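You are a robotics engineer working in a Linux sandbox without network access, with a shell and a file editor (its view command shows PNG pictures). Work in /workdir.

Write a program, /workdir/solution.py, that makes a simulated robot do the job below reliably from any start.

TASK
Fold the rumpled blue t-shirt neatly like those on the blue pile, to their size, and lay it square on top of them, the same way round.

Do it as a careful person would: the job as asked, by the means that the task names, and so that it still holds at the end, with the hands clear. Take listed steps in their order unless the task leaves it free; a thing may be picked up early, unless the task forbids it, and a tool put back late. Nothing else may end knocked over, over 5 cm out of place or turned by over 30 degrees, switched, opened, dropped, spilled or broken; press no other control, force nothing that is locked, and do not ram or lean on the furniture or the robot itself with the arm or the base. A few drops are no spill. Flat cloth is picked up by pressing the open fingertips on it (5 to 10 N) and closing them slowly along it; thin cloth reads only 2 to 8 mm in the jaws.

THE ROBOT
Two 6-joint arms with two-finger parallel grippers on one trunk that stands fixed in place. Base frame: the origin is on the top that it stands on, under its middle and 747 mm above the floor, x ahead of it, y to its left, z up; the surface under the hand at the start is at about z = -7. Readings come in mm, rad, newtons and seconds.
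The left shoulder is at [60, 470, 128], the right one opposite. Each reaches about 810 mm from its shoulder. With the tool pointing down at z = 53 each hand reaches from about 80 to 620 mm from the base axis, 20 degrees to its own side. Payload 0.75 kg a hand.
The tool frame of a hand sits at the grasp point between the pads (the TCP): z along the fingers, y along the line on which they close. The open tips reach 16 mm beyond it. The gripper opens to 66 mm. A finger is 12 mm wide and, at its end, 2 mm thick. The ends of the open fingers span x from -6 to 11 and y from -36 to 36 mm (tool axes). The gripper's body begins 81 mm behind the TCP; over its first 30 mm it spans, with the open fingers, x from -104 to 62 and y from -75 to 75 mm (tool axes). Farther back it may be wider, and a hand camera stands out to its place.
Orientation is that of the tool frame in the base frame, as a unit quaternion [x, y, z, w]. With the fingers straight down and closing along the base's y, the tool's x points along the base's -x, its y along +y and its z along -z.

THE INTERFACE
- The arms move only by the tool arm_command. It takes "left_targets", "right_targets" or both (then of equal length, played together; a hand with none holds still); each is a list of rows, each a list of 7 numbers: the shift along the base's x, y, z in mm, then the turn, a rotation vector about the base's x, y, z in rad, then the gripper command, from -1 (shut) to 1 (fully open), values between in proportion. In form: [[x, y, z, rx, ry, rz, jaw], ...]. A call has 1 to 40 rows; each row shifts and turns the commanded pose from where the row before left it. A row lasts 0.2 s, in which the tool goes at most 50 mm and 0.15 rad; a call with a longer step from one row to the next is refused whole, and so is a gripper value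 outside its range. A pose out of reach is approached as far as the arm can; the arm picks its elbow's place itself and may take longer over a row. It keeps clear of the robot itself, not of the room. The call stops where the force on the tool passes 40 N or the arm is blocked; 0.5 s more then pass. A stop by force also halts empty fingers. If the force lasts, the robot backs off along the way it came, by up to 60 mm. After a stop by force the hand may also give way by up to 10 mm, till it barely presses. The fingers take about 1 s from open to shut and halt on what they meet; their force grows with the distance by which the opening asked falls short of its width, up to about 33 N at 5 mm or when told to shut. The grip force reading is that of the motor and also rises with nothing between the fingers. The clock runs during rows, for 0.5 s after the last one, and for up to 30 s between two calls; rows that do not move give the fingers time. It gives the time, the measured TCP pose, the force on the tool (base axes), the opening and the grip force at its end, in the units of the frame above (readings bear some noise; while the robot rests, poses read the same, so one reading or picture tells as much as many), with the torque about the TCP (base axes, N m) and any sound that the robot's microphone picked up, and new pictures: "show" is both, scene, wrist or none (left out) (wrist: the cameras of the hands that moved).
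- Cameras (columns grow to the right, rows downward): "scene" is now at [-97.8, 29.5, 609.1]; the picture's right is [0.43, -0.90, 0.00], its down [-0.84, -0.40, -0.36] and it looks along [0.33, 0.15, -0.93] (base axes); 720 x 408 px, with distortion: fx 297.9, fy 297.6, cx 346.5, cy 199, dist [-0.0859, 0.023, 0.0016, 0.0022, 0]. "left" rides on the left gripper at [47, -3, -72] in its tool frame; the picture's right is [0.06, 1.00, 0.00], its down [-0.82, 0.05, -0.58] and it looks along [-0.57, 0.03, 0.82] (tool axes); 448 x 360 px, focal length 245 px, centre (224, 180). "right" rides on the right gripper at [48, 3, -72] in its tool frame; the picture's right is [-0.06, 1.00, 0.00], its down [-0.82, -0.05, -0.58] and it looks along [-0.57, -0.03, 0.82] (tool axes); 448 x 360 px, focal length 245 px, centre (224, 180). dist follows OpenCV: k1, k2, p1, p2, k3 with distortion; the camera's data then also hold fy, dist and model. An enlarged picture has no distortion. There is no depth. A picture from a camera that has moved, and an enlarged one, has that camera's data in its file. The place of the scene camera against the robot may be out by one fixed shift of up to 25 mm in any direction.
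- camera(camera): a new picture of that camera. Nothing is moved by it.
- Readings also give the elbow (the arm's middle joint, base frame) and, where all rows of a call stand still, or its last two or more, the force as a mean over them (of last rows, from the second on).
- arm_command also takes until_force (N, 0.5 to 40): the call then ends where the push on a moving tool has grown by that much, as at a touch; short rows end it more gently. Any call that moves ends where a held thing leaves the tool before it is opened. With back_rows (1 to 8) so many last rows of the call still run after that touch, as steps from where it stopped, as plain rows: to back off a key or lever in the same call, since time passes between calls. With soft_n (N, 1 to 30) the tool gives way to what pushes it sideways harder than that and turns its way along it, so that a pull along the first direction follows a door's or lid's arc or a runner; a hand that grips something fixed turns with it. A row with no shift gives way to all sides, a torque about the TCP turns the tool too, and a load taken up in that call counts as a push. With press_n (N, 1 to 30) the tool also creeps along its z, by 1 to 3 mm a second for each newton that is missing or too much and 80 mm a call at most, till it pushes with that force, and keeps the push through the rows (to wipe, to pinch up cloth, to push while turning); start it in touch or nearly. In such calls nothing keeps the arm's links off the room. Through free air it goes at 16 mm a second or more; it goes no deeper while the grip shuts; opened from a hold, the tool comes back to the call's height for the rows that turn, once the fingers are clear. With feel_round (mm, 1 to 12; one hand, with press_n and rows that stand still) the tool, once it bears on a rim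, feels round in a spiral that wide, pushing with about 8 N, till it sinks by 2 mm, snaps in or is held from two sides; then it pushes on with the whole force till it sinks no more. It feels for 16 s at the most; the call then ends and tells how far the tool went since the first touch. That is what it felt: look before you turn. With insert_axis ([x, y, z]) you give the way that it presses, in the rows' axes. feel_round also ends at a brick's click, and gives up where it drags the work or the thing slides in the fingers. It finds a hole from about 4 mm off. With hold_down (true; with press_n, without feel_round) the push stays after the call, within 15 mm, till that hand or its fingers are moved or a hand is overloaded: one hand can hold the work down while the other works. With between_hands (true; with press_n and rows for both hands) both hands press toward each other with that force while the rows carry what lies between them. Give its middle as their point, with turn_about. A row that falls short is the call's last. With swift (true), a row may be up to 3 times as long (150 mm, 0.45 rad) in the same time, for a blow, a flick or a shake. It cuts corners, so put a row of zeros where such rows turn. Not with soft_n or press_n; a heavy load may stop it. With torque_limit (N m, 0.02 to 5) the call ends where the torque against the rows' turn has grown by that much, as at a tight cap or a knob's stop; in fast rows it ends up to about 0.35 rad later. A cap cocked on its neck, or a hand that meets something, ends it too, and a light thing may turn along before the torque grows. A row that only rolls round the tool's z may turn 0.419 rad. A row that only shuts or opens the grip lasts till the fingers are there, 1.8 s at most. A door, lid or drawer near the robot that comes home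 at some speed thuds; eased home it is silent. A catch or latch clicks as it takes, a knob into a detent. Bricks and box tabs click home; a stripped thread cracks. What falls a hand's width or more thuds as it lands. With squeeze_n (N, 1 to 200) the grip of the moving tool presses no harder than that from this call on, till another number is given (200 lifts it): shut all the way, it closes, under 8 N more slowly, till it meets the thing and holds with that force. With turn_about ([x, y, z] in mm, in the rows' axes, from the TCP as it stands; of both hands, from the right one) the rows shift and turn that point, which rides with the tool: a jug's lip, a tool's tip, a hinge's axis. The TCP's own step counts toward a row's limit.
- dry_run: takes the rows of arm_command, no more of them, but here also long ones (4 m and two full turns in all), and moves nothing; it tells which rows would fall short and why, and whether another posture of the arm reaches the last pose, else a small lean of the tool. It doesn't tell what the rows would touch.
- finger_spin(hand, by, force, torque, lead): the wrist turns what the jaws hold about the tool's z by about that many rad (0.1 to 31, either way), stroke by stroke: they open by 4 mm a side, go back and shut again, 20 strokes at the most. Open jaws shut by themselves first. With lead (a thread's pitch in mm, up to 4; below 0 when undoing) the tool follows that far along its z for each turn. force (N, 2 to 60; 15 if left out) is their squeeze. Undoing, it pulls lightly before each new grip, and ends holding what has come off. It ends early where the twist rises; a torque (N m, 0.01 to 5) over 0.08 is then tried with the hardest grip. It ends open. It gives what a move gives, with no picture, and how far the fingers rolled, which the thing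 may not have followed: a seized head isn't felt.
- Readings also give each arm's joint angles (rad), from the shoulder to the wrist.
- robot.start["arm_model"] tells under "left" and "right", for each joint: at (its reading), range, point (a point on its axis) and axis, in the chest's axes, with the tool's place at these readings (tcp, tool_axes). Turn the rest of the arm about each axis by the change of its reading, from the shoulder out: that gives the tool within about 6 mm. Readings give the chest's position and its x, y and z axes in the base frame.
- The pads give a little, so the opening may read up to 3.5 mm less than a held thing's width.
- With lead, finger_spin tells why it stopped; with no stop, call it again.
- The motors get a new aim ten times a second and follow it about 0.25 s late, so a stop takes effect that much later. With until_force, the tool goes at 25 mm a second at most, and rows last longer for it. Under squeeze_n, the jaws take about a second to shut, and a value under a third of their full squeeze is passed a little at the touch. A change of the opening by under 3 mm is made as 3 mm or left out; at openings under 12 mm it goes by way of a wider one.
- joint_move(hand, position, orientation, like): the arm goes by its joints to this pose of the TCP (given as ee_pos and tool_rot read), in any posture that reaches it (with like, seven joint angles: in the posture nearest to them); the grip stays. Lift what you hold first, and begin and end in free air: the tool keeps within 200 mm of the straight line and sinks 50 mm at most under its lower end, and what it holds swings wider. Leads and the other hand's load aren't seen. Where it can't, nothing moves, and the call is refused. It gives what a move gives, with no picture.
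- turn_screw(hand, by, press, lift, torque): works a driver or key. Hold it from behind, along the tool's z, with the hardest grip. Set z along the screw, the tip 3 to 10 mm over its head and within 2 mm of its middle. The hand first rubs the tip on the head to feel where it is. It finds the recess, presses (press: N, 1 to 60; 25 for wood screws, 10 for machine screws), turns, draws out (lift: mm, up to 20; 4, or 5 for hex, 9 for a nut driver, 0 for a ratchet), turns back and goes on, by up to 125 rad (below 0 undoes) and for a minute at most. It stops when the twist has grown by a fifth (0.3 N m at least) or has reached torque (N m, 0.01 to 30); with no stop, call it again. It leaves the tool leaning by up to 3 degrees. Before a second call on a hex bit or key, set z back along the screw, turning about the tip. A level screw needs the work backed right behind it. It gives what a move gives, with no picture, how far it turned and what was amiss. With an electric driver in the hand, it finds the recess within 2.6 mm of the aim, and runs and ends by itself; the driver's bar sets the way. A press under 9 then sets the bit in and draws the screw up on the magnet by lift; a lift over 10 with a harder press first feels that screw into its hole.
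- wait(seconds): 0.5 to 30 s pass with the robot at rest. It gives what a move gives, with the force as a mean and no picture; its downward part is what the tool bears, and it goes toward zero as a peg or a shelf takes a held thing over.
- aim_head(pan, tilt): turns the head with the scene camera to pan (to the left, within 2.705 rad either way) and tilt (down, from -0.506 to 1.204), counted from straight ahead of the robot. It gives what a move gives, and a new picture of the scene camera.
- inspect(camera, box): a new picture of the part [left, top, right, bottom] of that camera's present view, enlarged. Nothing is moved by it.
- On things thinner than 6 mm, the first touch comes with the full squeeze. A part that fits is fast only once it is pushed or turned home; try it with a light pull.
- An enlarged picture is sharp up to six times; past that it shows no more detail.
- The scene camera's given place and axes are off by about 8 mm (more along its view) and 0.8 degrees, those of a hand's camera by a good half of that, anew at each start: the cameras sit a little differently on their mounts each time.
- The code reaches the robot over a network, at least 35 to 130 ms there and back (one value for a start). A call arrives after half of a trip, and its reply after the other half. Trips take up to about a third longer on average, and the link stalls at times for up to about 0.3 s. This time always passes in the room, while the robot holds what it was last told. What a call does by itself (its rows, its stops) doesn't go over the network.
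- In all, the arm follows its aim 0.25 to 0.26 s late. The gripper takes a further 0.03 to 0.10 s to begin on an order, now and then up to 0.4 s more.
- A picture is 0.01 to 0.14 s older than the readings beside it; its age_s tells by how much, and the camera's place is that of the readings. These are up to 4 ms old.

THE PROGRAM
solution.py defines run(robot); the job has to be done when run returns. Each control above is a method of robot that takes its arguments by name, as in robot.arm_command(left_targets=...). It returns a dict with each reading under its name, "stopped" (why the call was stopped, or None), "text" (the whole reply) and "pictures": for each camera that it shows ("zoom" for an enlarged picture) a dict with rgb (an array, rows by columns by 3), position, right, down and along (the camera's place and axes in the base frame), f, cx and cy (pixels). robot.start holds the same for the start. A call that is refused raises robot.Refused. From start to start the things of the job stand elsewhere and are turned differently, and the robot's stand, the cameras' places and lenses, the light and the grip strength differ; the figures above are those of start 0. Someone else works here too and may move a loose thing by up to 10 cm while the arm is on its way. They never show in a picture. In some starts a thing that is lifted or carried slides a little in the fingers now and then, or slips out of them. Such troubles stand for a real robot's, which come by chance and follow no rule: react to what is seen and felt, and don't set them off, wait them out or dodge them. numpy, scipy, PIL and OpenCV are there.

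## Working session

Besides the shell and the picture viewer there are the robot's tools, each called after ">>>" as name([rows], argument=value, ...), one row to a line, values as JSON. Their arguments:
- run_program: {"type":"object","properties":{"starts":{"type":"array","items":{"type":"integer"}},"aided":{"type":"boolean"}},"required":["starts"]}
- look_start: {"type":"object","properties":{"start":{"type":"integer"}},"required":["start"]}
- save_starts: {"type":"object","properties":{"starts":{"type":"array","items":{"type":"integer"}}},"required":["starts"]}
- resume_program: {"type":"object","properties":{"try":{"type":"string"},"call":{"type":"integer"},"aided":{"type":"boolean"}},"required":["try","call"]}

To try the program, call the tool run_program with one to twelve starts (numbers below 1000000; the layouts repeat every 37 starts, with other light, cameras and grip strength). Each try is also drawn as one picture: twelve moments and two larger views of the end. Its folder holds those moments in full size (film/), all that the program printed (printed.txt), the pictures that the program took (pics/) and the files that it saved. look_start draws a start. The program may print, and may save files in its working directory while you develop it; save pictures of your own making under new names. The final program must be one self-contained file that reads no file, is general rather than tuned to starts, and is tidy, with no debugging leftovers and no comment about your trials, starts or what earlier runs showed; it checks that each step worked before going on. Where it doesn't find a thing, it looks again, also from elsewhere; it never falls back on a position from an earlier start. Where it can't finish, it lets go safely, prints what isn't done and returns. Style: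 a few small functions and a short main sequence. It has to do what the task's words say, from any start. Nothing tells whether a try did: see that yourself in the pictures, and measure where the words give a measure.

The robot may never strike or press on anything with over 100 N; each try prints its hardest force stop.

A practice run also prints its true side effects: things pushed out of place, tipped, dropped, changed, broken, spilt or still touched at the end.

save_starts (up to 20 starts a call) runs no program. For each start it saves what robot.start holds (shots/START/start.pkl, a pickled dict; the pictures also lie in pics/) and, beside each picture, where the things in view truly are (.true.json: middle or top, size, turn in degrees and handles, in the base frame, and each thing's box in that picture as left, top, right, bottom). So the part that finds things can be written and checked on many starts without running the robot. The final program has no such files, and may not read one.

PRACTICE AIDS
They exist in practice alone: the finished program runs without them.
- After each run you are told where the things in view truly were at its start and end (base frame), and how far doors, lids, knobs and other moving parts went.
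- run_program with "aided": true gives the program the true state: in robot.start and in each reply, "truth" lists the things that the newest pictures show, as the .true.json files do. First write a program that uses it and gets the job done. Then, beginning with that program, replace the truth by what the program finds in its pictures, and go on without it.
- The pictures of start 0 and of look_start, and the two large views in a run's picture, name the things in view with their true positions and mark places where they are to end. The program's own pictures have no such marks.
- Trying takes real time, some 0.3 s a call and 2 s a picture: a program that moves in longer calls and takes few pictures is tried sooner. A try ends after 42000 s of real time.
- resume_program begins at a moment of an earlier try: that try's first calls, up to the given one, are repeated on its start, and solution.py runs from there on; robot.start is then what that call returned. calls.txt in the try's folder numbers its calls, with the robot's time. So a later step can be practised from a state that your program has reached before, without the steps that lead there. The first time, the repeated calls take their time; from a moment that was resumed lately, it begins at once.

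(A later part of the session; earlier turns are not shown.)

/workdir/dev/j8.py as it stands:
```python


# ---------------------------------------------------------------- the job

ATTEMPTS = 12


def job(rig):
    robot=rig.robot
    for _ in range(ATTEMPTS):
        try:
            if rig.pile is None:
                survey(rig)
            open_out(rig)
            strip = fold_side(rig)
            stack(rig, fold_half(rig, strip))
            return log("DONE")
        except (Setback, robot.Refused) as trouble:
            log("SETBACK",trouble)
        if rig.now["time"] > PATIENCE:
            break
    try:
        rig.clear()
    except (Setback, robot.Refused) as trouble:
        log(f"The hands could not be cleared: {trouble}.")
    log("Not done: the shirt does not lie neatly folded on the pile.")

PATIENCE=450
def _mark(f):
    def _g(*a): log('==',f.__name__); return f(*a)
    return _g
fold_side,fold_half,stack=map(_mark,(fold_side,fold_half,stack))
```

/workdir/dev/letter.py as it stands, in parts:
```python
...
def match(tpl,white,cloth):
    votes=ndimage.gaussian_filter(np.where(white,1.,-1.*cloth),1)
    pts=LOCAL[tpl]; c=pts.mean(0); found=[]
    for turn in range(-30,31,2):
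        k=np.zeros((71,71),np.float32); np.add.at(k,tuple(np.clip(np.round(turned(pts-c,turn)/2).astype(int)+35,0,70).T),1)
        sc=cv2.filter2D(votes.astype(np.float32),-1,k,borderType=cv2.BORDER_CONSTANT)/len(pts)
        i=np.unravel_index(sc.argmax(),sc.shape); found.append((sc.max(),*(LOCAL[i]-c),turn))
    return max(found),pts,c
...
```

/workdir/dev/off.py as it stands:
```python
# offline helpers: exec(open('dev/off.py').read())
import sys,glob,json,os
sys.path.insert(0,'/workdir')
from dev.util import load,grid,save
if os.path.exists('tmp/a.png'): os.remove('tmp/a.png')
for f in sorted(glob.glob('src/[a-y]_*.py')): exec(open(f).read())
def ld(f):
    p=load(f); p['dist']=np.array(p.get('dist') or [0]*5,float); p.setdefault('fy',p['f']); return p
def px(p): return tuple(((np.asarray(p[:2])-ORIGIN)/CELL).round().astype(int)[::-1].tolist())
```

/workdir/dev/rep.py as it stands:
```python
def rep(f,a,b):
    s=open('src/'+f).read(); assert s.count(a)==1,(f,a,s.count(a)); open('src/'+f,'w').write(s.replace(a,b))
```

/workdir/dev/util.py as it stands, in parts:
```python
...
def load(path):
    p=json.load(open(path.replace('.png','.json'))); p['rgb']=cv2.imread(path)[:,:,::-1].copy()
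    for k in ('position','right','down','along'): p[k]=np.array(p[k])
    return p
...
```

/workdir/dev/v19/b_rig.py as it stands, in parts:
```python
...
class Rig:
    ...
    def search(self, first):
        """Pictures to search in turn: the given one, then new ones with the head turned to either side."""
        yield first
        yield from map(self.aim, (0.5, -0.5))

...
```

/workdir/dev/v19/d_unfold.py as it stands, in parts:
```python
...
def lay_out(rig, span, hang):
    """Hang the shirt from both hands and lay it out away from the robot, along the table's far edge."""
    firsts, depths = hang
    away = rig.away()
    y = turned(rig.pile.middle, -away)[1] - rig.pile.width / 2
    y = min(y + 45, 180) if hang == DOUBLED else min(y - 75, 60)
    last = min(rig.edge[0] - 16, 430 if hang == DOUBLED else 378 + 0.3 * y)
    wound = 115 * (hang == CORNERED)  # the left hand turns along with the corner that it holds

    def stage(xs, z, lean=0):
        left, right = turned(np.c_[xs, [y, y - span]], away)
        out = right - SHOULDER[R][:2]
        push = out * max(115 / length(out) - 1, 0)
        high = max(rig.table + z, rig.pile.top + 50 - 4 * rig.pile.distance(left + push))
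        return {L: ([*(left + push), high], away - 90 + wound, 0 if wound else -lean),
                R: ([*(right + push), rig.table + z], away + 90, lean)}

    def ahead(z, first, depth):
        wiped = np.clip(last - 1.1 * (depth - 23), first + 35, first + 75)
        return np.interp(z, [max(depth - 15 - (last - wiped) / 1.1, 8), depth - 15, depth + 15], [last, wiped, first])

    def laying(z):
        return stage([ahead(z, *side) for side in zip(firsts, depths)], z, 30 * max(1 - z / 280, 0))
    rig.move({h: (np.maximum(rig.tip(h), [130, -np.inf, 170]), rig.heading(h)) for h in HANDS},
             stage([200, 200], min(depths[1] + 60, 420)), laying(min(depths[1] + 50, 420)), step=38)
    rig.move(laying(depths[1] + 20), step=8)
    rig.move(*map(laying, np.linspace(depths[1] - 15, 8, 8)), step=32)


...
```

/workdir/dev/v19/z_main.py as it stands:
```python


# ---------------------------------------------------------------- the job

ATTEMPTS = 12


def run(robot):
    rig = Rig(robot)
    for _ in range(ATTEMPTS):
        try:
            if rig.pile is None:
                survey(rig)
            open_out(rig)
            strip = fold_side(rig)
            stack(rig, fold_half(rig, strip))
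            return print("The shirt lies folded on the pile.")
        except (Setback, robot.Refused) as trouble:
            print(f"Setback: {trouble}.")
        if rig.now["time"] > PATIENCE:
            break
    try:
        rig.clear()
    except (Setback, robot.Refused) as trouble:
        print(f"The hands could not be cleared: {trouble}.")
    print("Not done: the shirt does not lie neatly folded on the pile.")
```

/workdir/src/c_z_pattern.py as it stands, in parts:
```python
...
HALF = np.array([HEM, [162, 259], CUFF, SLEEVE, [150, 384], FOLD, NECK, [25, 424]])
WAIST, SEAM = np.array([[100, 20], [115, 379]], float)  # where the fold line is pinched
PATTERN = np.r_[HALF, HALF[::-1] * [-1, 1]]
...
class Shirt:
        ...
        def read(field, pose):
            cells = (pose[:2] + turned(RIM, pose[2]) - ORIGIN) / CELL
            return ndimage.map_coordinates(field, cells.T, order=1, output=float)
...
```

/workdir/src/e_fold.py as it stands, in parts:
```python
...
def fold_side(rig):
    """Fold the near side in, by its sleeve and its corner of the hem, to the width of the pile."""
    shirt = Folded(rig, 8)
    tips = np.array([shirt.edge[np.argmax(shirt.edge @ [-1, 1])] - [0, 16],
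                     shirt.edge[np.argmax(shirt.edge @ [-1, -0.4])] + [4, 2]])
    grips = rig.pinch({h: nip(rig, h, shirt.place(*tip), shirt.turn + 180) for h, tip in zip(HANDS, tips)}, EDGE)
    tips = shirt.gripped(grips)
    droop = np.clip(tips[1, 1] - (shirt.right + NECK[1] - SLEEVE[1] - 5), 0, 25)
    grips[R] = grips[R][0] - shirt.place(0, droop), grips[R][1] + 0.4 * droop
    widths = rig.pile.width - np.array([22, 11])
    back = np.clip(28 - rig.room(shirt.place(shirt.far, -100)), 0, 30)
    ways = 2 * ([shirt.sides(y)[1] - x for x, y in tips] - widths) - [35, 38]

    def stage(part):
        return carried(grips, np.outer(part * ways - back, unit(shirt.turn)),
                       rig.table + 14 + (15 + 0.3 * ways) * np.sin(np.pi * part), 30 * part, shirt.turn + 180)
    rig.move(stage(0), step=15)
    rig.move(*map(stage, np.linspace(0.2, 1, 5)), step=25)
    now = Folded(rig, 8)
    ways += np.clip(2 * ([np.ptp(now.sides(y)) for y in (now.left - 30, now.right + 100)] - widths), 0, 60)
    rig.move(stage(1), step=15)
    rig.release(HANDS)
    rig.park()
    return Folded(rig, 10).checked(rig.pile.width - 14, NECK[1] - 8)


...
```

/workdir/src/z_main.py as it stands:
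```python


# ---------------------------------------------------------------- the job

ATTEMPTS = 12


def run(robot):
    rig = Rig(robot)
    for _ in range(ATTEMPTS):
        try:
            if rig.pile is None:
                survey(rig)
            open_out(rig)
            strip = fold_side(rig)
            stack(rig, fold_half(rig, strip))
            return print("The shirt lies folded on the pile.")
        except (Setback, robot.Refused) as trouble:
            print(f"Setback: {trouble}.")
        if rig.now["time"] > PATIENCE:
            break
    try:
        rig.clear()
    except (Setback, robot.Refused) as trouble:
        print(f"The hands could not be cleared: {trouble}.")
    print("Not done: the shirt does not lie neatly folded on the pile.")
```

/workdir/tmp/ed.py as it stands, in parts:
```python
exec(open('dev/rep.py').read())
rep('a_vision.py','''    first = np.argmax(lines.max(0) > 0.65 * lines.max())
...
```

```bash
cd /workdir && cat src/b_rig.py; cat dev/mkj.py
```

```text
# ---------------------------------------------------------------- the robot

# Balls (x, y, z from the fingertips in tool axes; radius) that enclose the body of a gripper.
BODY = np.array([[-87, 0, -126, 35], [0, 45, -116, 32], [0, -45, -116, 32], [45, 0, -96, 22],
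                 [0, 28, -62, 19], [0, -28, -62, 19], [0, 0, -166, 40], [0, 0, -216, 40]], float)
POLE = np.array([-0.27, 0, 0.96])  # the head's pole leans back from the origin

# Kinds of pinch: for each try the opening, the lean, the added depth and the least gap that the cloth has to leave.
INSIDE = (47, 0, 0, 2.95), (56, 8, 4, 2.95), (56, -8, 18, 0.15), (56, 0, 32, 0.15)
EDGE = (40, 3, 0, 0.15), (48, 12, 8, 0.15), (48, 2, 26, 0.15), (56, 9, 34, 0.15)
ALL_LAYERS = (66, 7, 0, 4.8), (66, 7, 15, 4.8), (66, 7, 26, 4.8)


def bearing(hand, point):
    """The direction of a point from the hand's shoulder."""
    return angle(point[:2] - SHOULDER[hand][:2])


def off_column(points, top):
    return length(np.maximum(points - top, [-np.inf, -np.inf, 0]))


def off_pole(points):
    """Distance from the head's pole and from the turret at its foot."""
    return np.minimum(length(points - (points @ POLE)[..., None] * POLE) - 48, off_column(points, [0, 0, 60]) - 58)


def off_plates(point):
    """Distance of a place on the table from the plates, which the arms keep their fingers away from."""
    return length(np.maximum([point[0] - PLATE[0], PLATE[1] - abs(point[1])], 0))


def arm_faults(hand, tip, heading, turns, longest):
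    """By how much an arm would pass each of its limits, for several orientations of its hand."""
    across, along = turns.apply([0, 1, 0]), turns.apply([0, 0, 1])
    wrist = tip - SHOULDER[hand] + BODY[-1, 2] * along
    reach, out, ahead = length(wrist), length(wrist[:, :2]), bearing(hand, tip)
    slope = np.arctan2(out, wrist[:, 2]) + np.arccos(np.clip(reach / 600 - 6 / reach, -1, 1))
    forearm = np.c_[wrist[:, :2] * (np.sin(slope) / out)[:, None], np.cos(slope)]
    bend, hinge = np.arccos(np.clip((forearm * along).sum(1), -1, 1)), np.cross(forearm, along)
    twist = np.degrees(np.arctan2((np.cross(hinge, across) * along).sum(1), (hinge * across).sum(1)))
    twist = wrap(ahead - heading) + wrap(twist - ahead + heading)
    clearance = off_pole((SHOULDER[hand] + wrist)[:, None] - forearm[:, None] * np.c_[0:180:30]).min(1)
    return [reach - longest, 100 - wrist[:, :2] @ unit(ahead), 200 * (bend - 2.1), 400 * (0.3 - bend),
            400 * (along[:, 2] - forearm[:, 2] + 0.34 - 0.8 * bend), np.abs(twist) - 170, 38 - clearance]


class Rig:
    """The robot and what it knows of the room, in the work frame."""

    def __init__(self, robot):
        self.robot, self.now = robot, dict(robot.start)
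        self.mirror = np.ones(3)
        self.opening, self.pitch = {L: 40, R: 40}, {L: 0, R: 0}
        self.leeway = 0  # how far a hand that pulls may be from where it is told to be
        self.error = np.zeros(6)
        self.blue = 0.33
        self.table, self.edge, self.pile = -4.0, (1000.0, 0.0), None
        self.pan, self.scene = None, None

    def name(self, hand):
        return hand if self.mirror[1] > 0 else HANDS[hand == L]

    def read(self, hand, what):
        return np.array(self.now[f"{self.name(hand)}_{what}"], float)

    def rot(self, hand):
        return Rotation.from_quat(self.read(hand, "tool_rot") * np.r_[self.mirror * self.mirror[1], 1])

    def tip(self, hand):
        return self.read(hand, "ee_pos") * self.mirror + self.rot(hand).apply(TIP)

    def heading(self, hand):
        return wrap(angle(self.rot(hand).apply([0, 1, 0])) - 90)

    def span(self):
        return length(self.tip(L) - self.tip(R))

    def holds(self, hand):
        return 0.15 < self.read(hand, "finger_gap") < 25

    def room(self, point):
        """Distance of a point from the table's far edge."""
        point = np.asarray(point)
        return self.edge[0] + self.edge[1] * point[..., 1] - point[..., 0]

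    def away(self):
        """The direction for laying out: square to the far edge where that is near."""
        return -angle([1, self.edge[1]]) * np.clip((560 - self.edge[0]) / 80, 0, 1)

    # -- looking

    def camera(self, picture):
        cam = {k: np.asarray(picture[k], float) for k in ("position", "right", "down", "along", "f", "cx", "cy")}
        dist = picture.get("dist")
        cam.update(rgb=picture["rgb"], fy=picture.get("fy", cam["f"]),
                   dist=np.zeros(5) if dist is None else np.array(dist, float))
        cam = remounted(cam, self.error)
        return dict(cam, **{k: cam[k] * self.mirror for k in ("position", "right", "down", "along")})

    def aim(self, pan):
        self.now.update(self.robot.aim_head(pan=pan, tilt=1.15))
        self.pan, self.scene = pan, self.now["pictures"]["scene"]
        return self.camera(self.scene)

    def look(self, points):
        """An enlarged picture of the scene camera that takes in the points."""
        if self.pan:
            self.aim(0.0)
        pixels = project(self.camera(self.scene), points).reshape(-1, 2)
        size = self.scene["rgb"].shape[1::-1]
        box = [*np.maximum(pixels.min(0), 0), *np.minimum(pixels.max(0), size)]
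        return self.camera(self.robot.inspect(camera="scene", box=[int(v) for v in box])["pictures"]["zoom"])

    def search(self, first):
        """Pictures to search in turn: the given one, then new ones with the head turned to either side."""
        yield first
        yield from map(self.aim, (0.5, -0.5))

    # -- planning

    def options(self, hand, tip, heading, roll=0, pitch=0, strict=False):
        """Orientations of a hand, their costs and the places of the gripper's balls, the best first.

        The hand closes across its heading, pitches along it and rolls about it (fingers to its left).
        """
        pitches, rolls = (a.ravel() for a in np.meshgrid(np.r_[-72:91:3], roll if strict else np.r_[-70:71:5]))
        turns = Rotation.from_euler("ZXY", np.c_[np.full(len(rolls), heading), rolls, -pitches], degrees=True) * DOWN
        tip = np.asarray(tip, float)
        balls = tip + np.einsum("nij,kj->nki", turns.as_matrix(), BODY[:, :3])
        gaps = [balls[..., 2] - 5, off_pole(balls) - self.leeway, off_column(balls, SHOULDER[hand]) - 100]
        if self.edge[0] > 540:
            gaps.append(self.room(balls) - 10)
        if self.pile is not None:
            gaps.append(np.hypot(self.pile.distance(balls[..., :2]), np.maximum(balls[..., 2] - self.pile.top, 0)) - 8)
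        faults = [(BODY[:, 3] - gap).max(1) for gap in gaps] + arm_faults(hand, tip, heading, turns, 585 - 0.07 * tip[2])
        fault = np.max(faults, axis=0).clip(max(26 - off_pole(tip), 0))
        costs = ((pitches - pitch - self.pitch[hand]) ** 2 + 3 * (rolls - roll) ** 2) / 40 + 30 * fault
        best = np.argsort(costs)[:150]
        return turns[best], costs[best], balls[best]

    def poses(self, stage):
        """The poses for a stage, which gives a place and a heading for each hand, with the hands apart."""
        turns, costs, balls = zip(*[self.options(h, *goal) for h, goal in stage.items()])
        best = [0] * len(stage)
        if len(stage) == 2 and length(balls[0][0, 0] - balls[1][0, 0]) < 400:
            gaps = length(balls[0][:, None, :, None] - balls[1][None, :, None]) - BODY[:, 3] - BODY[:, 3:]
            total = costs[0][:, None] + costs[1] + 30 * np.maximum(20 - gaps.min((2, 3)), 0)
            best = np.unravel_index(total.argmin(), total.shape)
        return {h: (np.asarray(stage[h][0], float), t[int(i)]) for h, t, i in zip(stage, turns, best)}

    def stance(self, hand, point, headings):
        """The heading nearest to one of the given ones in which a hand can pinch at a point."""
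        found = []
        for off in range(-90, 90, 10):
            for heading in np.add(headings, off):
                twist = abs(wrap(heading - bearing(hand, point)))
                cost = self.options(hand, [*point, self.table], heading, strict=True)[1][0]
                found.append((0.4 * cost + abs(off) + 0.1 * twist + 5 * max(twist - 140, 0), wrap(heading)))
        cost, heading = min(found)
        if cost > 250 or off_plates(point) < 22:
            raise Setback("a place to be pinched is out of reach")
        return heading

    # -- moving

    def play(self, rows, **options):
        jaws = {h: float(np.clip(self.opening[h] / 33 - 1, -1, 1)) for h in rows}
        flip = np.r_[self.mirror, self.mirror * self.mirror[1]]
        targets = {f"{self.name(h)}_targets": [[*map(float, flip * r), jaws[h]] for r in rows[h]] for h in rows}
        self.now.update(self.robot.arm_command(**targets, **options))

    def follow(self, poses, step=45, again=True):
        """Take the fingertips along straight lines through the poses, leaving out one that is beyond reach."""
        state = {h: (self.tip(h), self.rot(h)) for h in poses[0]}
        held = [h for h in state if self.opening[h] == 0 and self.holds(h)]
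        rows = {h: [] for h in state}
        for pose in poses:
            legs = {h: (p - state[h][0], (r * state[h][1].inv()).as_rotvec()) for h, (p, r) in pose.items()}
            count = int(max(max(length(v) / step, length(w) / 0.14) for v, w in legs.values())) + 1
            for h, (shift, turn) in legs.items():
                for _ in range(count):
                    p, r = state[h]
                    state[h] = p + shift / count, Rotation.from_rotvec(turn / count) * r
                    rows[h].append([*(shift / count + r.apply(TIP) - state[h][1].apply(TIP)), *(turn / count)])
        for i in range(0, len(rows[h]), 40):
            self.play({h: r[i:i + 40] for h, r in rows.items()})
            if not all(self.holds(h) for h in held) or held and "left the tool" in str(self.now["stopped"]):
                raise Setback("the shirt slipped out of the fingers")
            if self.now["stopped"]:
                break
        off = [max(length(self.tip(h) - pose[h][0]) for h in pose) for pose in poses]
        if off[-1] > 50:
            if not again:
                raise Setback("an arm did not get to its place")
            self.follow(poses[min(np.argmin(off) + 1, len(poses) - 1):], step, len(poses) > 1 and not self.now["stopped"])

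    def move(self, *stages, **options):
        """Go through the stages, planning the hands' poses along the longer legs as well."""
        def unwound(hand, place, heading, *_):
            return np.array([*place, bearing(hand, place) + wrap(heading - bearing(hand, place))])
        last, way = {h: unwound(h, self.tip(h), self.heading(h)) for h in stages[0]}, []
        for stage in stages:
            goals = {h: unwound(h, *goal) for h, goal in stage.items()}
            count = int(max(length((goals[h] - last[h]) / [170, 170, 170, 150]) for h in goals)) + 1
            for part in np.arange(1, count) / count:
                between = {h: last[h] + part * (goals[h] - last[h]) for h in goals}
                way.append({h: (v[:3], v[3], *stage[h][2:4]) for h, v in between.items()})
            way.append(stage)
            last = goals
        self.follow([self.poses(stage) for stage in way], **options)

    def settle(self, stage):
        """Go to a stage, and make up for what the soft joints fall short by."""
        poses = self.poses(stage)
        for _ in range(3):
            self.follow([poses], 15)
            if all(length((self.tip(h) - place)[:2]) < 6 for h, (place, _) in poses.items()):
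                break

    def shift(self, shifts, **options):
        self.follow([{h: (self.tip(h) + v, self.rot(h)) for h, v in shifts.items()}], **options)

    def grip(self, hands, opening, rows=1, **options):
        self.opening.update(dict.fromkeys(hands, opening))
        self.play({h: np.zeros((rows, 6)) for h in hands}, **options)

    def press(self, places, opening, force, level):
        """Set the fingertips down at a point, with a heading and a roll for each hand; gives the height they reach."""
        def above(z):
            return {h: ([*point, level + z], heading, roll, 0, True) for h, (point, heading, roll) in places.items()}
        self.opening.update(dict.fromkeys(places, opening))
        if any(length(self.tip(h) - goal[0]) > 60 for h, goal in above(45).items()):
            self.move(above(110), above(45))
        self.settle(above(10))
        return self.touch(places, opening, force)

    def touch(self, hands, opening, force):
        """Sink till the fingertips press on something."""
        still = 0
        for _ in range(12):
            before = np.array([self.tip(h)[2] for h in hands])
            self.grip(hands, opening, 5, press_n=force, insert_axis=[0, 0, -1])
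            heights = np.array([self.tip(h)[2] for h in hands])
            still = still + 1 if max(before - heights) < 3 else 0
            if still > 1 or all(self.read(h, "force")[2] > force + (0 if still else 6) for h in hands):
                return heights.min()
        raise Setback("the fingers found no surface")

    def ease(self, hands):
        """Take back a push that is so hard that the fingers would jam as they close."""
        for _ in range(2):
            pushes = {h: self.read(h, "force")[2] for h in hands}
            if max(pushes.values()) > 19:
                self.play({h: [[0, 0, np.clip((push - 14) / 4, 0, 4), 0, 0, 0]] for h, push in pushes.items()})

    def pinch(self, places, kind, level=None):
        """Pinch up the cloth at a point, with a heading and an inward direction for each hand.

        The fingers lean inward, so that both of them touch at an edge. Near its shoulder an arm is asked for
        less force, as the joints' friction adds more there. Gives the points and headings that held.
        """
        grips, empty = {}, places
        for opening, lean, deeper, least in kind:
            grips.update({h: (p + deeper * unit(inward), heading) for h, (p, heading, inward) in empty.items()})
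            leaning = {h: (*grips[h], lean * unit(inward - heading)[1]) for h, (_, heading, inward) in empty.items()}
            force = np.interp(np.mean([length(grips[h][0] - SHOULDER[h][:2]) for h in empty]), [220, 300], [4, 8])
            height = self.press(leaning, opening, float(force), self.table if level is None else level)
            self.ease(empty)
            self.grip(empty, 0)
            empty = {h: places[h] for h in places if not least < self.read(h, "finger_gap") < 25}
            if not empty:
                self.table += np.clip(height - 1 - self.table, -8, 4) / 2 * (level is None)
                self.shift(dict.fromkeys(places, [0, 0, 35]))
                return grips
            self.opening.update(dict.fromkeys(empty, 14))
            self.shift(dict.fromkeys(empty, [0, 0, 75]))
        raise Setback("the fingers did not catch the cloth")

    def release(self, hands, brush=None, opening=26):
        """Let go and back off along the fingers, after brushing the pinched cloth over by a shift for each hand."""
        self.grip(hands, opening)
        if brush:
            self.shift(brush, step=15)
        self.move({h: (self.tip(h) + [0, 0, 50] - self.rot(h).apply([0, 0, 45]), self.heading(h)) for h in hands}, step=30)
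        self.pitch, self.leeway = {L: 0, R: 0}, 0

    def park(self, hands=HANDS):
        """Move up and out of the camera's way; an arm that is stuck at its limits goes by its joints."""
        try:
            self.move({h: (np.maximum(self.tip(h), [-np.inf, -np.inf, 150]), self.heading(h)) for h in hands},
                      {h: ([300, 480 * OUT[h], 240], -45 * OUT[h]) for h in hands})
        except Setback:
            for name in map(self.name, hands):
                self.now.update(self.robot.joint_move(hand=name, position=[320, 480 * OUT[name], 260],
                                                      orientation=[0, 1, 0, 0], like=[0, -0.3, 0, 1.8, 0, 1.7, 0]))

    def clear(self):
        """Set down what is held, over the table and away from the pile, and take the hands out of the way."""
        held = [h for h in HANDS if self.opening[h] == 0 and self.holds(h)]
        if any(self.tip(h)[2] > 110 for h in held):
            for z in (300, 50):
                self.move({h: ([min(self.edge[0] - 140, 220), 60 * OUT[h] - 70, z], self.heading(h)) for h in held})
        if held or min(self.tip(h)[1] * OUT[h] for h in HANDS) < 450:
            with suppress(Setback):
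                self.release(HANDS, opening=40)
            self.park()
# usage: mkj.py patience -> dev build that runs the real main loop with logging
import sys,os
s=open('src/z_main.py').read().replace('def run(robot):\n    rig = Rig(robot)','def job(rig):\n    robot=rig.robot').replace('print(f"Setback: {trouble}.")','log("SETBACK",trouble)').replace('print("The shirt lies folded on the pile.")','log("DONE")').replace('print(','log(')
s+='''
PATIENCE=%s
def _mark(f):
    def g(*a): log('==',f.__name__); return f(*a)
    return g
fold_side,fold_half,stack=map(_mark,(fold_side,fold_half,stack))
'''%sys.argv[1]
open('dev/j8.py','w').write(s.replace('def g(','def _g(').replace('return g','return _g')); os.system('python3 dev/mk.py dev/j8.py '+' '.join(sys.argv[2:]))
```

```bash
cd /workdir && cp -r src dev/v20 && cat dev/edges.py | head -40
```

```text
# usage: edges.py cols run... -> top view with the estimated far edge
exec(open('dev/off.py').read())
import pickle
o=[]
for d in sorted(sum([glob.glob('runs/'+x) for x in sys.argv[2:]],[])):
    if not os.path.exists(d+'/state.pkl'): continue
    f=sorted(glob.glob(d+'/pics/*scene.png'))[1]; st=pickle.load(open(d+'/state.pkl','rb'))
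    r=Rig.__new__(Rig); r.error=st['error']; r.mirror=st['mirror']; c=json.load(open(f[:-3]+'json')); c['rgb']=cv2.imread(f)[...,::-1]; cam=r.camera(c)
    v=sample(cam,at_height(GRID,-4)); e=far_edge(v)
    if sys.argv[1]!='0' or abs(e[0]-st['edge'][0])>8 or abs(e[1]-st['edge'][1])>.025: print(d,np.round(st['edge'],2),np.round(e,2))
    else: continue
    im=np.ascontiguousarray(np.nan_to_num(v).astype(np.uint8)); cv2.line(im,px([e[0]-500*e[1],-500]),px([e[0]+500*e[1],500]),(255,0,0)); o.append(cv2.resize(im[::-1,::-1],None,fx=.5,fy=.5,interpolation=cv2.INTER_AREA))
save('tmp/a.png',grid(o,int(sys.argv[1]) or 4))
```

```bash
cd /workdir && python3 - <<'E'
exec(open('dev/rep.py').read())
rep('src/c_z_pattern.py','[[100, 20], [115, 379]]','[[97, 20], [109, 379]]')
rep('src/e_fold.py','np.array([22, 11])','np.array([22, 8])')
rep('src/d_unfold.py','last = min(rig.edge[0] - 16, 430','last = min(np.clip(320, rig.edge[0] - 16, rig.edge[0] + 35), 430')
E
python3 dev/edges.py 4 '05*' '06*' 2>/dev/null | awk '{print $1,$(NF-2),$(NF-1),$NF}' | tr -d '[]' | sed 's/runs\///' | python3 -c "
import sys,re,collections
d=collections.defaultdict(list)
for l in sys.stdin:
    p=l.split(); s=int(re.search(r'start(\d+)',p[0]).group(1)); v=[float(x) for x in p[1:] if re.match(r'-?[\d.]+$',x)]
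    v=[x for x in v if x>100]
    if v: d[s%37].append((s,int(v[-1])))
for k in sorted(d): print(k,sorted(set(d[k])))
"
```

```text
Traceback (most recent call last):
  File "<stdin>", line 2, in <module>
  File "<string>", line 2, in rep
FileNotFoundError: [Errno 2] No such file or directory: 'src/src/c_z_pattern.py'
```

```bash
cd /workdir && cat dev/rep.py && diff -r src dev/v20
```

```text
def rep(f,a,b):
    s=open('src/'+f).read(); assert s.count(a)==1,(f,a,s.count(a)); open('src/'+f,'w').write(s.replace(a,b))
```

```bash
cd /workdir && python3 - <<'E'
exec(open('dev/rep.py').read())
rep('c_z_pattern.py','[[100, 20], [115, 379]]','[[97, 20], [109, 379]]')
rep('e_fold.py','np.array([22, 11])','np.array([22, 8])')
rep('d_unfold.py','last = min(rig.edge[0] - 16, 430','last = min(np.clip(320, rig.edge[0] - 16, rig.edge[0] + 35), 430')
E
diff -r src dev/v20; python3 - <<'E'
import glob,pickle,re,collections
d=collections.defaultdict(set)
for f in glob.glob('runs/*/state.pkl'):
    try: st=pickle.load(open(f,'rb')); s=int(re.search(r'start(\d+)',f).group(1)); d[s%37].add((s,int(st['edge'][0]//5*5)))
    except Exception as e: pass
for k in sorted(d): print(k,dict(sorted(d[k])))
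E
```

```text
diff -r src/c_z_pattern.py dev/v20/c_z_pattern.py
6c6
< WAIST, SEAM = np.array([[97, 20], [109, 379]], float)  # where the fold line is pinched
---
> WAIST, SEAM = np.array([[100, 20], [115, 379]], float)  # where the fold line is pinched
diff -r src/d_unfold.py dev/v20/d_unfold.py
81c81
<     last = min(np.clip(320, rig.edge[0] - 16, rig.edge[0] + 35), 430 if hang == DOUBLED else 378 + 0.3 * y)
---
>     last = min(rig.edge[0] - 16, 430 if hang == DOUBLED else 378 + 0.3 * y)
diff -r src/e_fold.py dev/v20/e_fold.py
78c78
<     widths = rig.pile.width - np.array([22, 8])
---
>     widths = rig.pile.width - np.array([22, 11])
0 {37: 635, 74: 635, 111: 635, 148: 635, 259: 635}
1 {38: 480, 75: 480, 186: 480, 297: 475}
2 {39: 400, 113: 400, 150: 395, 187: 400}
3 {40: 465, 114: 265, 188: 465, 299: 460}
4 {41: 590, 189: 640, 300: 640}
5 {42: 440, 116: 445, 190: 445}
6 {43: 365, 191: 370, 302: 365}
7 {81: 625, 192: 630, 303: 630}
8 {45: 420, 119: 420, 156: 420, 193: 420}
9 {46: 685, 120: 745, 268: 650}
10 {84: 425, 195: 420, 306: 425}
11 {48: 435, 122: 435, 196: 430}
12 {86: 360, 123: 360, 197: 360, 308: 360}
13 {87: 410, 124: 405, 198: 405}
14 {88: 460, 236: 455}
15 {126: 600, 163: 640, 274: 640}
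16 {90: 405, 238: 400}
17 {91: 445, 276: 445}
18 {314: 250}
19 {241: 335, 315: 305}
20 {94: 395, 279: 370}
21 {58: 480, 280: 425}
22 {96: 425, 281: 425}
23 {60: 365, 245: 360}
24 {98: 305, 246: 610, 320: 605}
25 {62: 440, 284: 440}
26 {248: 415}
27 {249: 620}
28 {287: 440}
29 {251: 465}
30 {252: 460}
31 {290: 425}
32 {254: 360}
33 {255: 355}
34 {293: 435}
35 {331: 355}
36 {258: 425, 332: 430}
```

```bash
cd /workdir && python3 dev/mkj.py 450 && python3 dev/fake.py 176 200 186 420 -q 2>&1 | tail -3; grep -n "97, 20\|np.clip(320" solution.py
```

```text
trail
clear
ok
618:WAIST, SEAM = np.array([[97, 20], [109, 379]], float)  # where the fold line is pinched
740:    last = min(np.clip(320, rig.edge[0] - 16, rig.edge[0] + 35), 430 if hang == DOUBLED else 378 + 0.3 * y)
```

>>> run_program(starts=[333,334,335,336,337,338,339,340,341,342,351,352], aided=true)

```text
start 333: the program ran to its end; ended at 312 s after 168 calls; force stops 0; side effects: none; picture: runs/069_start333/film.png
truly, at the start (base frame, mm): rumpled blue t-shirt middle [189.0, 171.0, 25.0], its own corners (two of the hem, then the upper outer ends) [[205.0, 160.0, 0.0], [186.0, 224.0, 1.0], [173.0, 264.0, 5.0], [236.0, 83.0, 0.0]], the middle of its top edge [217.0, 282.0, 1.0], 24% lying open; folded blue t-shirt middle [135.0, -229.0, 51.0], turned -93.0 degrees; folded blue t-shirt middle [148.0, -231.0, 30.0], turned -92.0 degrees; folded blue t-shirt middle [139.0, -227.0, 9.0], turned -94.0 degrees
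truly, at the end (base frame, mm): rumpled blue t-shirt middle [131.0, -241.0, 75.0], its own corners (two of the hem, then the upper outer ends) [[241.0, -216.0, 63.0], [228.0, -261.0, 75.0], [143.0, -209.0, 74.0], [146.0, -288.0, 81.0]], the middle of its top edge [238.0, -250.0, 76.0], 25% lying open; folded blue t-shirt middle [135.0, -227.0, 51.0], turned -97.0 degrees; folded blue t-shirt middle [144.0, -234.0, 30.0], turned -96.0 degrees; folded blue t-shirt middle [137.0, -232.0, 9.0], turned -96.0 degrees

start 334: the program ran to its end; ended at 560 s after 292 calls; force stops 0; side effects: none; picture: runs/069_start334/film.png
truly, at the start (base frame, mm): rumpled blue t-shirt middle [290.0, -128.0, 19.0], its own corners (two of the hem, then the upper outer ends) [[274.0, -117.0, -5.0], [291.0, -181.0, -5.0], [302.0, -222.0, -1.0], [246.0, -39.0, -6.0]], the middle of its top edge [258.0, -239.0, -5.0], 24% lying open; folded blue t-shirt middle [255.0, 279.0, 45.0], turned 90.0 degrees; folded blue t-shirt middle [242.0, 280.0, 24.0], turned 92.0 degrees; folded blue t-shirt middle [251.0, 277.0, 3.0], turned 89.0 degrees
truly, at the end (base frame, mm): rumpled blue t-shirt middle [334.0, -29.0, -1.0], its own corners (two of the hem, then the upper outer ends) [[159.0, 147.0, 8.0], [131.0, -151.0, -4.0], [438.0, -272.0, 3.0], [383.0, 185.0, 9.0]], the middle of its top edge [325.0, -55.0, -5.0], 69% lying open; folded blue t-shirt middle [253.0, 273.0, 45.0], turned 94.0 degrees; folded blue t-shirt middle [241.0, 270.0, 24.0], turned 95.0 degrees; folded blue t-shirt middle [247.0, 268.0, 3.0], turned 93.0 degrees

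start 335: the program ran to its end; ended at 284 s after 146 calls; force stops 0; side effects: none; picture: runs/069_start335/film.png
truly, at the start (base frame, mm): rumpled blue t-shirt middle [200.0, -207.0, 16.0], its own corners (two of the hem, then the upper outer ends) [[182.0, -202.0, -8.0], [222.0, -256.0, -8.0], [247.0, -289.0, -4.0], [128.0, -140.0, -8.0]], the middle of its top edge [212.0, -321.0, -8.0], 24% lying open; folded blue t-shirt middle [184.0, 232.0, 43.0], turned 87.0 degrees; folded blue t-shirt middle [171.0, 233.0, 22.0], turned 89.0 degrees; folded blue t-shirt middle [180.0, 230.0, 1.0], turned 86.0 degrees
truly, at the end (base frame, mm): rumpled blue t-shirt middle [179.0, 223.0, 67.0], its own corners (two of the hem, then the upper outer ends) [[107.0, 217.0, 63.0], [99.0, 279.0, 60.0], [142.0, 180.0, 68.0], [156.0, 255.0, 66.0]], the middle of its top edge [64.0, 214.0, 50.0], 27% lying open; folded blue t-shirt middle [182.0, 226.0, 43.0], turned 86.0 degrees; folded blue t-shirt middle [171.0, 230.0, 22.0], turned 88.0 degrees; folded blue t-shirt middle [179.0, 229.0, 1.0], turned 86.0 degrees

start 336: the program ran to its end; ended at 295 s after 153 calls; force stops 0; side effects: none; picture: runs/069_start336/film.png
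truly, at the start (base frame, mm): rumpled blue t-shirt middle [228.0, -202.0, 25.0], its own corners (two of the hem, then the upper outer ends) [[209.0, -200.0, 1.0], [257.0, -247.0, 1.0], [288.0, -276.0, 5.0], [145.0, -148.0, 1.0]], the middle of its top edge [259.0, -313.0, 1.0], 24% lying open; folded blue t-shirt middle [240.0, 218.0, 52.0], turned 91.0 degrees; folded blue t-shirt middle [227.0, 218.0, 30.0], turned 92.0 degrees; folded blue t-shirt middle [235.0, 215.0, 10.0], turned 89.0 degrees
truly, at the end (base frame, mm): rumpled blue t-shirt middle [232.0, 192.0, 75.0], its own corners (two of the hem, then the upper outer ends) [[148.0, 169.0, 72.0], [142.0, 212.0, 68.0], [211.0, 147.0, 82.0], [228.0, 205.0, 77.0]], the middle of its top edge [126.0, 183.0, 63.0], 27% lying open; folded blue t-shirt middle [238.0, 212.0, 52.0], turned 88.0 degrees; folded blue t-shirt middle [228.0, 216.0, 30.0], turned 90.0 degrees; folded blue t-shirt middle [235.0, 216.0, 10.0], turned 89.0 degrees

start 337: the program ran to its end; ended at 427 s after 241 calls; force stops 0; side effects: none; picture: runs/069_start337/film.png
truly, at the start (base frame, mm): rumpled blue t-shirt middle [179.0, 192.0, 20.0], its own corners (two of the hem, then the upper outer ends) [[197.0, 185.0, -5.0], [165.0, 243.0, -4.0], [145.0, 280.0, 0.0], [242.0, 116.0, -5.0]], the middle of its top edge [183.0, 307.0, -4.0], 24% lying open; folded blue t-shirt middle [138.0, -195.0, 46.0], turned -94.0 degrees; folded blue t-shirt middle [151.0, -197.0, 25.0], turned -93.0 degrees; folded blue t-shirt middle [142.0, -193.0, 4.0], turned -96.0 degrees
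truly, at the end (base frame, mm): rumpled blue t-shirt middle [122.0, -218.0, 68.0], its own corners (two of the hem, then the upper outer ends) [[198.0, -195.0, 63.0], [217.0, -248.0, 62.0], [129.0, -195.0, 68.0], [155.0, -262.0, 76.0]], the middle of its top edge [231.0, -216.0, 58.0], 27% lying open; folded blue t-shirt middle [138.0, -202.0, 46.0], turned -95.0 degrees; folded blue t-shirt middle [150.0, -201.0, 25.0], turned -93.0 degrees; folded blue t-shirt middle [142.0, -197.0, 4.0], turned -96.0 degrees

start 338: the program ran to its end; ended at 296 s after 147 calls; force stops 0; side effects: none; picture: runs/069_start338/film.png
truly, at the start (base frame, mm): rumpled blue t-shirt middle [262.0, -199.0, 23.0], its own corners (two of the hem, then the upper outer ends) [[247.0, -187.0, -1.0], [264.0, -252.0, -1.0], [275.0, -293.0, 3.0], [219.0, -110.0, -2.0]], the middle of its top edge [231.0, -309.0, -1.0], 24% lying open; folded blue t-shirt middle [203.0, 244.0, 50.0], turned 94.0 degrees; folded blue t-shirt middle [190.0, 244.0, 28.0], turned 95.0 degrees; folded blue t-shirt middle [199.0, 241.0, 8.0], turned 92.0 degrees
truly, at the end (base frame, mm): rumpled blue t-shirt middle [203.0, 254.0, 72.0], its own corners (two of the hem, then the upper outer ends) [[100.0, 219.0, 65.0], [94.0, 334.0, 57.0], [185.0, 227.0, 74.0], [197.0, 305.0, 65.0]], the middle of its top edge [96.0, 244.0, 66.0], 27% lying open; folded blue t-shirt middle [202.0, 246.0, 50.0], turned 93.0 degrees; folded blue t-shirt middle [190.0, 246.0, 28.0], turned 94.0 degrees; folded blue t-shirt middle [198.0, 243.0, 8.0], turned 92.0 degrees

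start 339: the program ran to its end; ended at 449 s after 246 calls; force stops 0; side effects: none; picture: runs/069_start339/film.png
truly, at the start (base frame, mm): rumpled blue t-shirt middle [147.0, -170.0, 23.0], its own corners (two of the hem, then the upper outer ends) [[128.0, -168.0, -1.0], [176.0, -215.0, -1.0], [206.0, -244.0, 3.0], [64.0, -116.0, -2.0]], the middle of its top edge [177.0, -281.0, -1.0], 24% lying open; folded blue t-shirt middle [137.0, 192.0, 49.0], turned 92.0 degrees
truly, at the end (base frame, mm): rumpled blue t-shirt middle [146.0, 196.0, 72.0], its own corners (two of the hem, then the upper outer ends) [[80.0, 148.0, 69.0], [76.0, 233.0, 72.0], [96.0, 192.0, 74.0], [123.0, 221.0, 65.0]], the middle of its top edge [44.0, 193.0, 61.0], 29% lying open; folded blue t-shirt middle [137.0, 193.0, 49.0], turned 92.0 degrees; folded blue t-shirt middle [124.0, 193.0, 28.0], turned 93.0 degrees; folded blue t-shirt middle [133.0, 190.0, 8.0], turned 91.0 degrees

start 340: the program ran to its end; ended at 302 s after 160 calls; force stops 0; side effects: none; picture: runs/069_start340/film.png
truly, at the start (base frame, mm): rumpled blue t-shirt middle [182.0, 146.0, 24.0], its own corners (two of the hem, then the upper outer ends) [[199.0, 138.0, 0.0], [171.0, 198.0, 0.0], [152.0, 236.0, 4.0], [242.0, 67.0, 0.0]], the middle of its top edge [192.0, 261.0, 0.0], 24% lying open; folded blue t-shirt middle [121.0, -224.0, 51.0], turned -96.0 degrees; folded blue t-shirt middle [134.0, -226.0, 29.0], turned -95.0 degrees; folded blue t-shirt middle [125.0, -222.0, 9.0], turned -97.0 degrees
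truly, at the end (base frame, mm): rumpled blue t-shirt middle [111.0, -219.0, 74.0], its own corners (two of the hem, then the upper outer ends) [[217.0, -199.0, 72.0], [202.0, -248.0, 66.0], [124.0, -179.0, 69.0], [134.0, -253.0, 84.0]], the middle of its top edge [211.0, -238.0, 64.0], 25% lying open; folded blue t-shirt middle [121.0, -224.0, 51.0], turned -96.0 degrees; folded blue t-shirt middle [134.0, -226.0, 29.0], turned -95.0 degrees; folded blue t-shirt middle [125.0, -222.0, 9.0], turned -97.0 degrees

start 341: the program ran to its end; ended at 295 s after 155 calls; force stops 0; side effects: none; picture: runs/069_start341/film.png
truly, at the start (base frame, mm): rumpled blue t-shirt middle [295.0, -241.0, 25.0], its own corners (two of the hem, then the upper outer ends) [[276.0, -239.0, 1.0], [324.0, -285.0, 1.0], [355.0, -314.0, 5.0], [212.0, -188.0, 1.0]], the middle of its top edge [326.0, -351.0, 1.0], 24% lying open; folded blue t-shirt middle [176.0, 163.0, 52.0], turned 96.0 degrees
truly, at the end (base frame, mm): rumpled blue t-shirt middle [181.0, 158.0, 75.0], its own corners (two of the hem, then the upper outer ends) [[86.0, 144.0, 71.0], [86.0, 190.0, 66.0], [162.0, 99.0, 82.0], [173.0, 172.0, 77.0]], the middle of its top edge [75.0, 131.0, 73.0], 27% lying open; folded blue t-shirt middle [176.0, 163.0, 52.0], turned 96.0 degrees; folded blue t-shirt middle [163.0, 162.0, 30.0], turned 97.0 degrees; folded blue t-shirt middle [172.0, 160.0, 10.0], turned 95.0 degrees

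start 342: the program ran to its end; ended at 459 s after 243 calls; force stops 10, the hardest at 62 N; side effects: shop shirt is still touched; picture: runs/069_start342/film.png
truly, at the start (base frame, mm): rumpled blue t-shirt middle [225.0, 192.0, 16.0], its own corners (two of the hem, then the upper outer ends) [[241.0, 181.0, -9.0], [223.0, 245.0, -9.0], [210.0, 286.0, -5.0], [271.0, 104.0, -9.0]], the middle of its top edge [254.0, 303.0, -8.0], 23% lying open; folded blue t-shirt middle [160.0, -225.0, 42.0], turned -94.0 degrees; folded blue t-shirt middle [173.0, -226.0, 21.0], turned -92.0 degrees; folded blue t-shirt middle [165.0, -223.0, 0.0], turned -95.0 degrees
truly, at the end (base frame, mm): rumpled blue t-shirt middle [319.0, -45.0, 60.0], its own corners (two of the hem, then the upper outer ends) [[386.0, -8.0, 25.0], [332.0, -30.0, 135.0], [328.0, -13.0, 44.0], [283.0, -53.0, 21.0]], the middle of its top edge [337.0, 26.0, 89.0], 14% lying open; folded blue t-shirt middle [159.0, -228.0, 42.0], turned -94.0 degrees; folded blue t-shirt middle [172.0, -229.0, 21.0], turned -93.0 degrees; folded blue t-shirt middle [164.0, -225.0, 0.0], turned -95.0 degrees

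start 351: the program ran to its end; ended at 529 s after 281 calls; force stops 0; side effects: shop shirt on the floor; picture: runs/069_start351/film.png
truly, at the start (base frame, mm): rumpled blue t-shirt middle [36.0, -176.0, 19.0], its own corners (two of the hem, then the upper outer ends) [[18.0, -172.0, -6.0], [59.0, -225.0, -5.0], [85.0, -257.0, -1.0], [-39.0, -112.0, -6.0]], the middle of its top edge [51.0, -290.0, -5.0], 24% lying open
truly, at the end (base frame, mm): rumpled blue t-shirt middle [265.0, 173.0, -717.0], its own corners (two of the hem, then the upper outer ends) [[159.0, 172.0, -745.0], [231.0, 294.0, -745.0], [311.0, 126.0, -746.0], [388.0, 200.0, -745.0]], the middle of its top edge [240.0, 92.0, -743.0], 21% lying open; folded blue t-shirt middle [5.0, 222.0, 45.0], turned 96.0 degrees

start 352: the program ran to its end; ended at 335 s after 184 calls; force stops 0; side effects: none; picture: runs/069_start352/film.png
truly, at the start (base frame, mm): rumpled blue t-shirt middle [105.0, -163.0, 18.0], its own corners (two of the hem, then the upper outer ends) [[86.0, -160.0, -7.0], [131.0, -209.0, -6.0], [160.0, -240.0, -2.0], [25.0, -105.0, -7.0]], the middle of its top edge [129.0, -275.0, -6.0], 24% lying open; folded blue t-shirt middle [96.0, 236.0, 44.0], turned 93.0 degrees; folded blue t-shirt middle [83.0, 236.0, 23.0], turned 95.0 degrees
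truly, at the end (base frame, mm): rumpled blue t-shirt middle [107.0, 235.0, 66.0], its own corners (two of the hem, then the upper outer ends) [[7.0, 189.0, 59.0], [13.0, 272.0, 57.0], [99.0, 178.0, 71.0], [89.0, 252.0, 60.0]], the middle of its top edge [0.0, 209.0, 72.0], 28% lying open; folded blue t-shirt middle [96.0, 234.0, 44.0], turned 94.0 degrees; folded blue t-shirt middle [83.0, 235.0, 23.0], turned 95.0 degrees; folded blue t-shirt middle [92.0, 233.0, 2.0], turned 92.0 degrees
```

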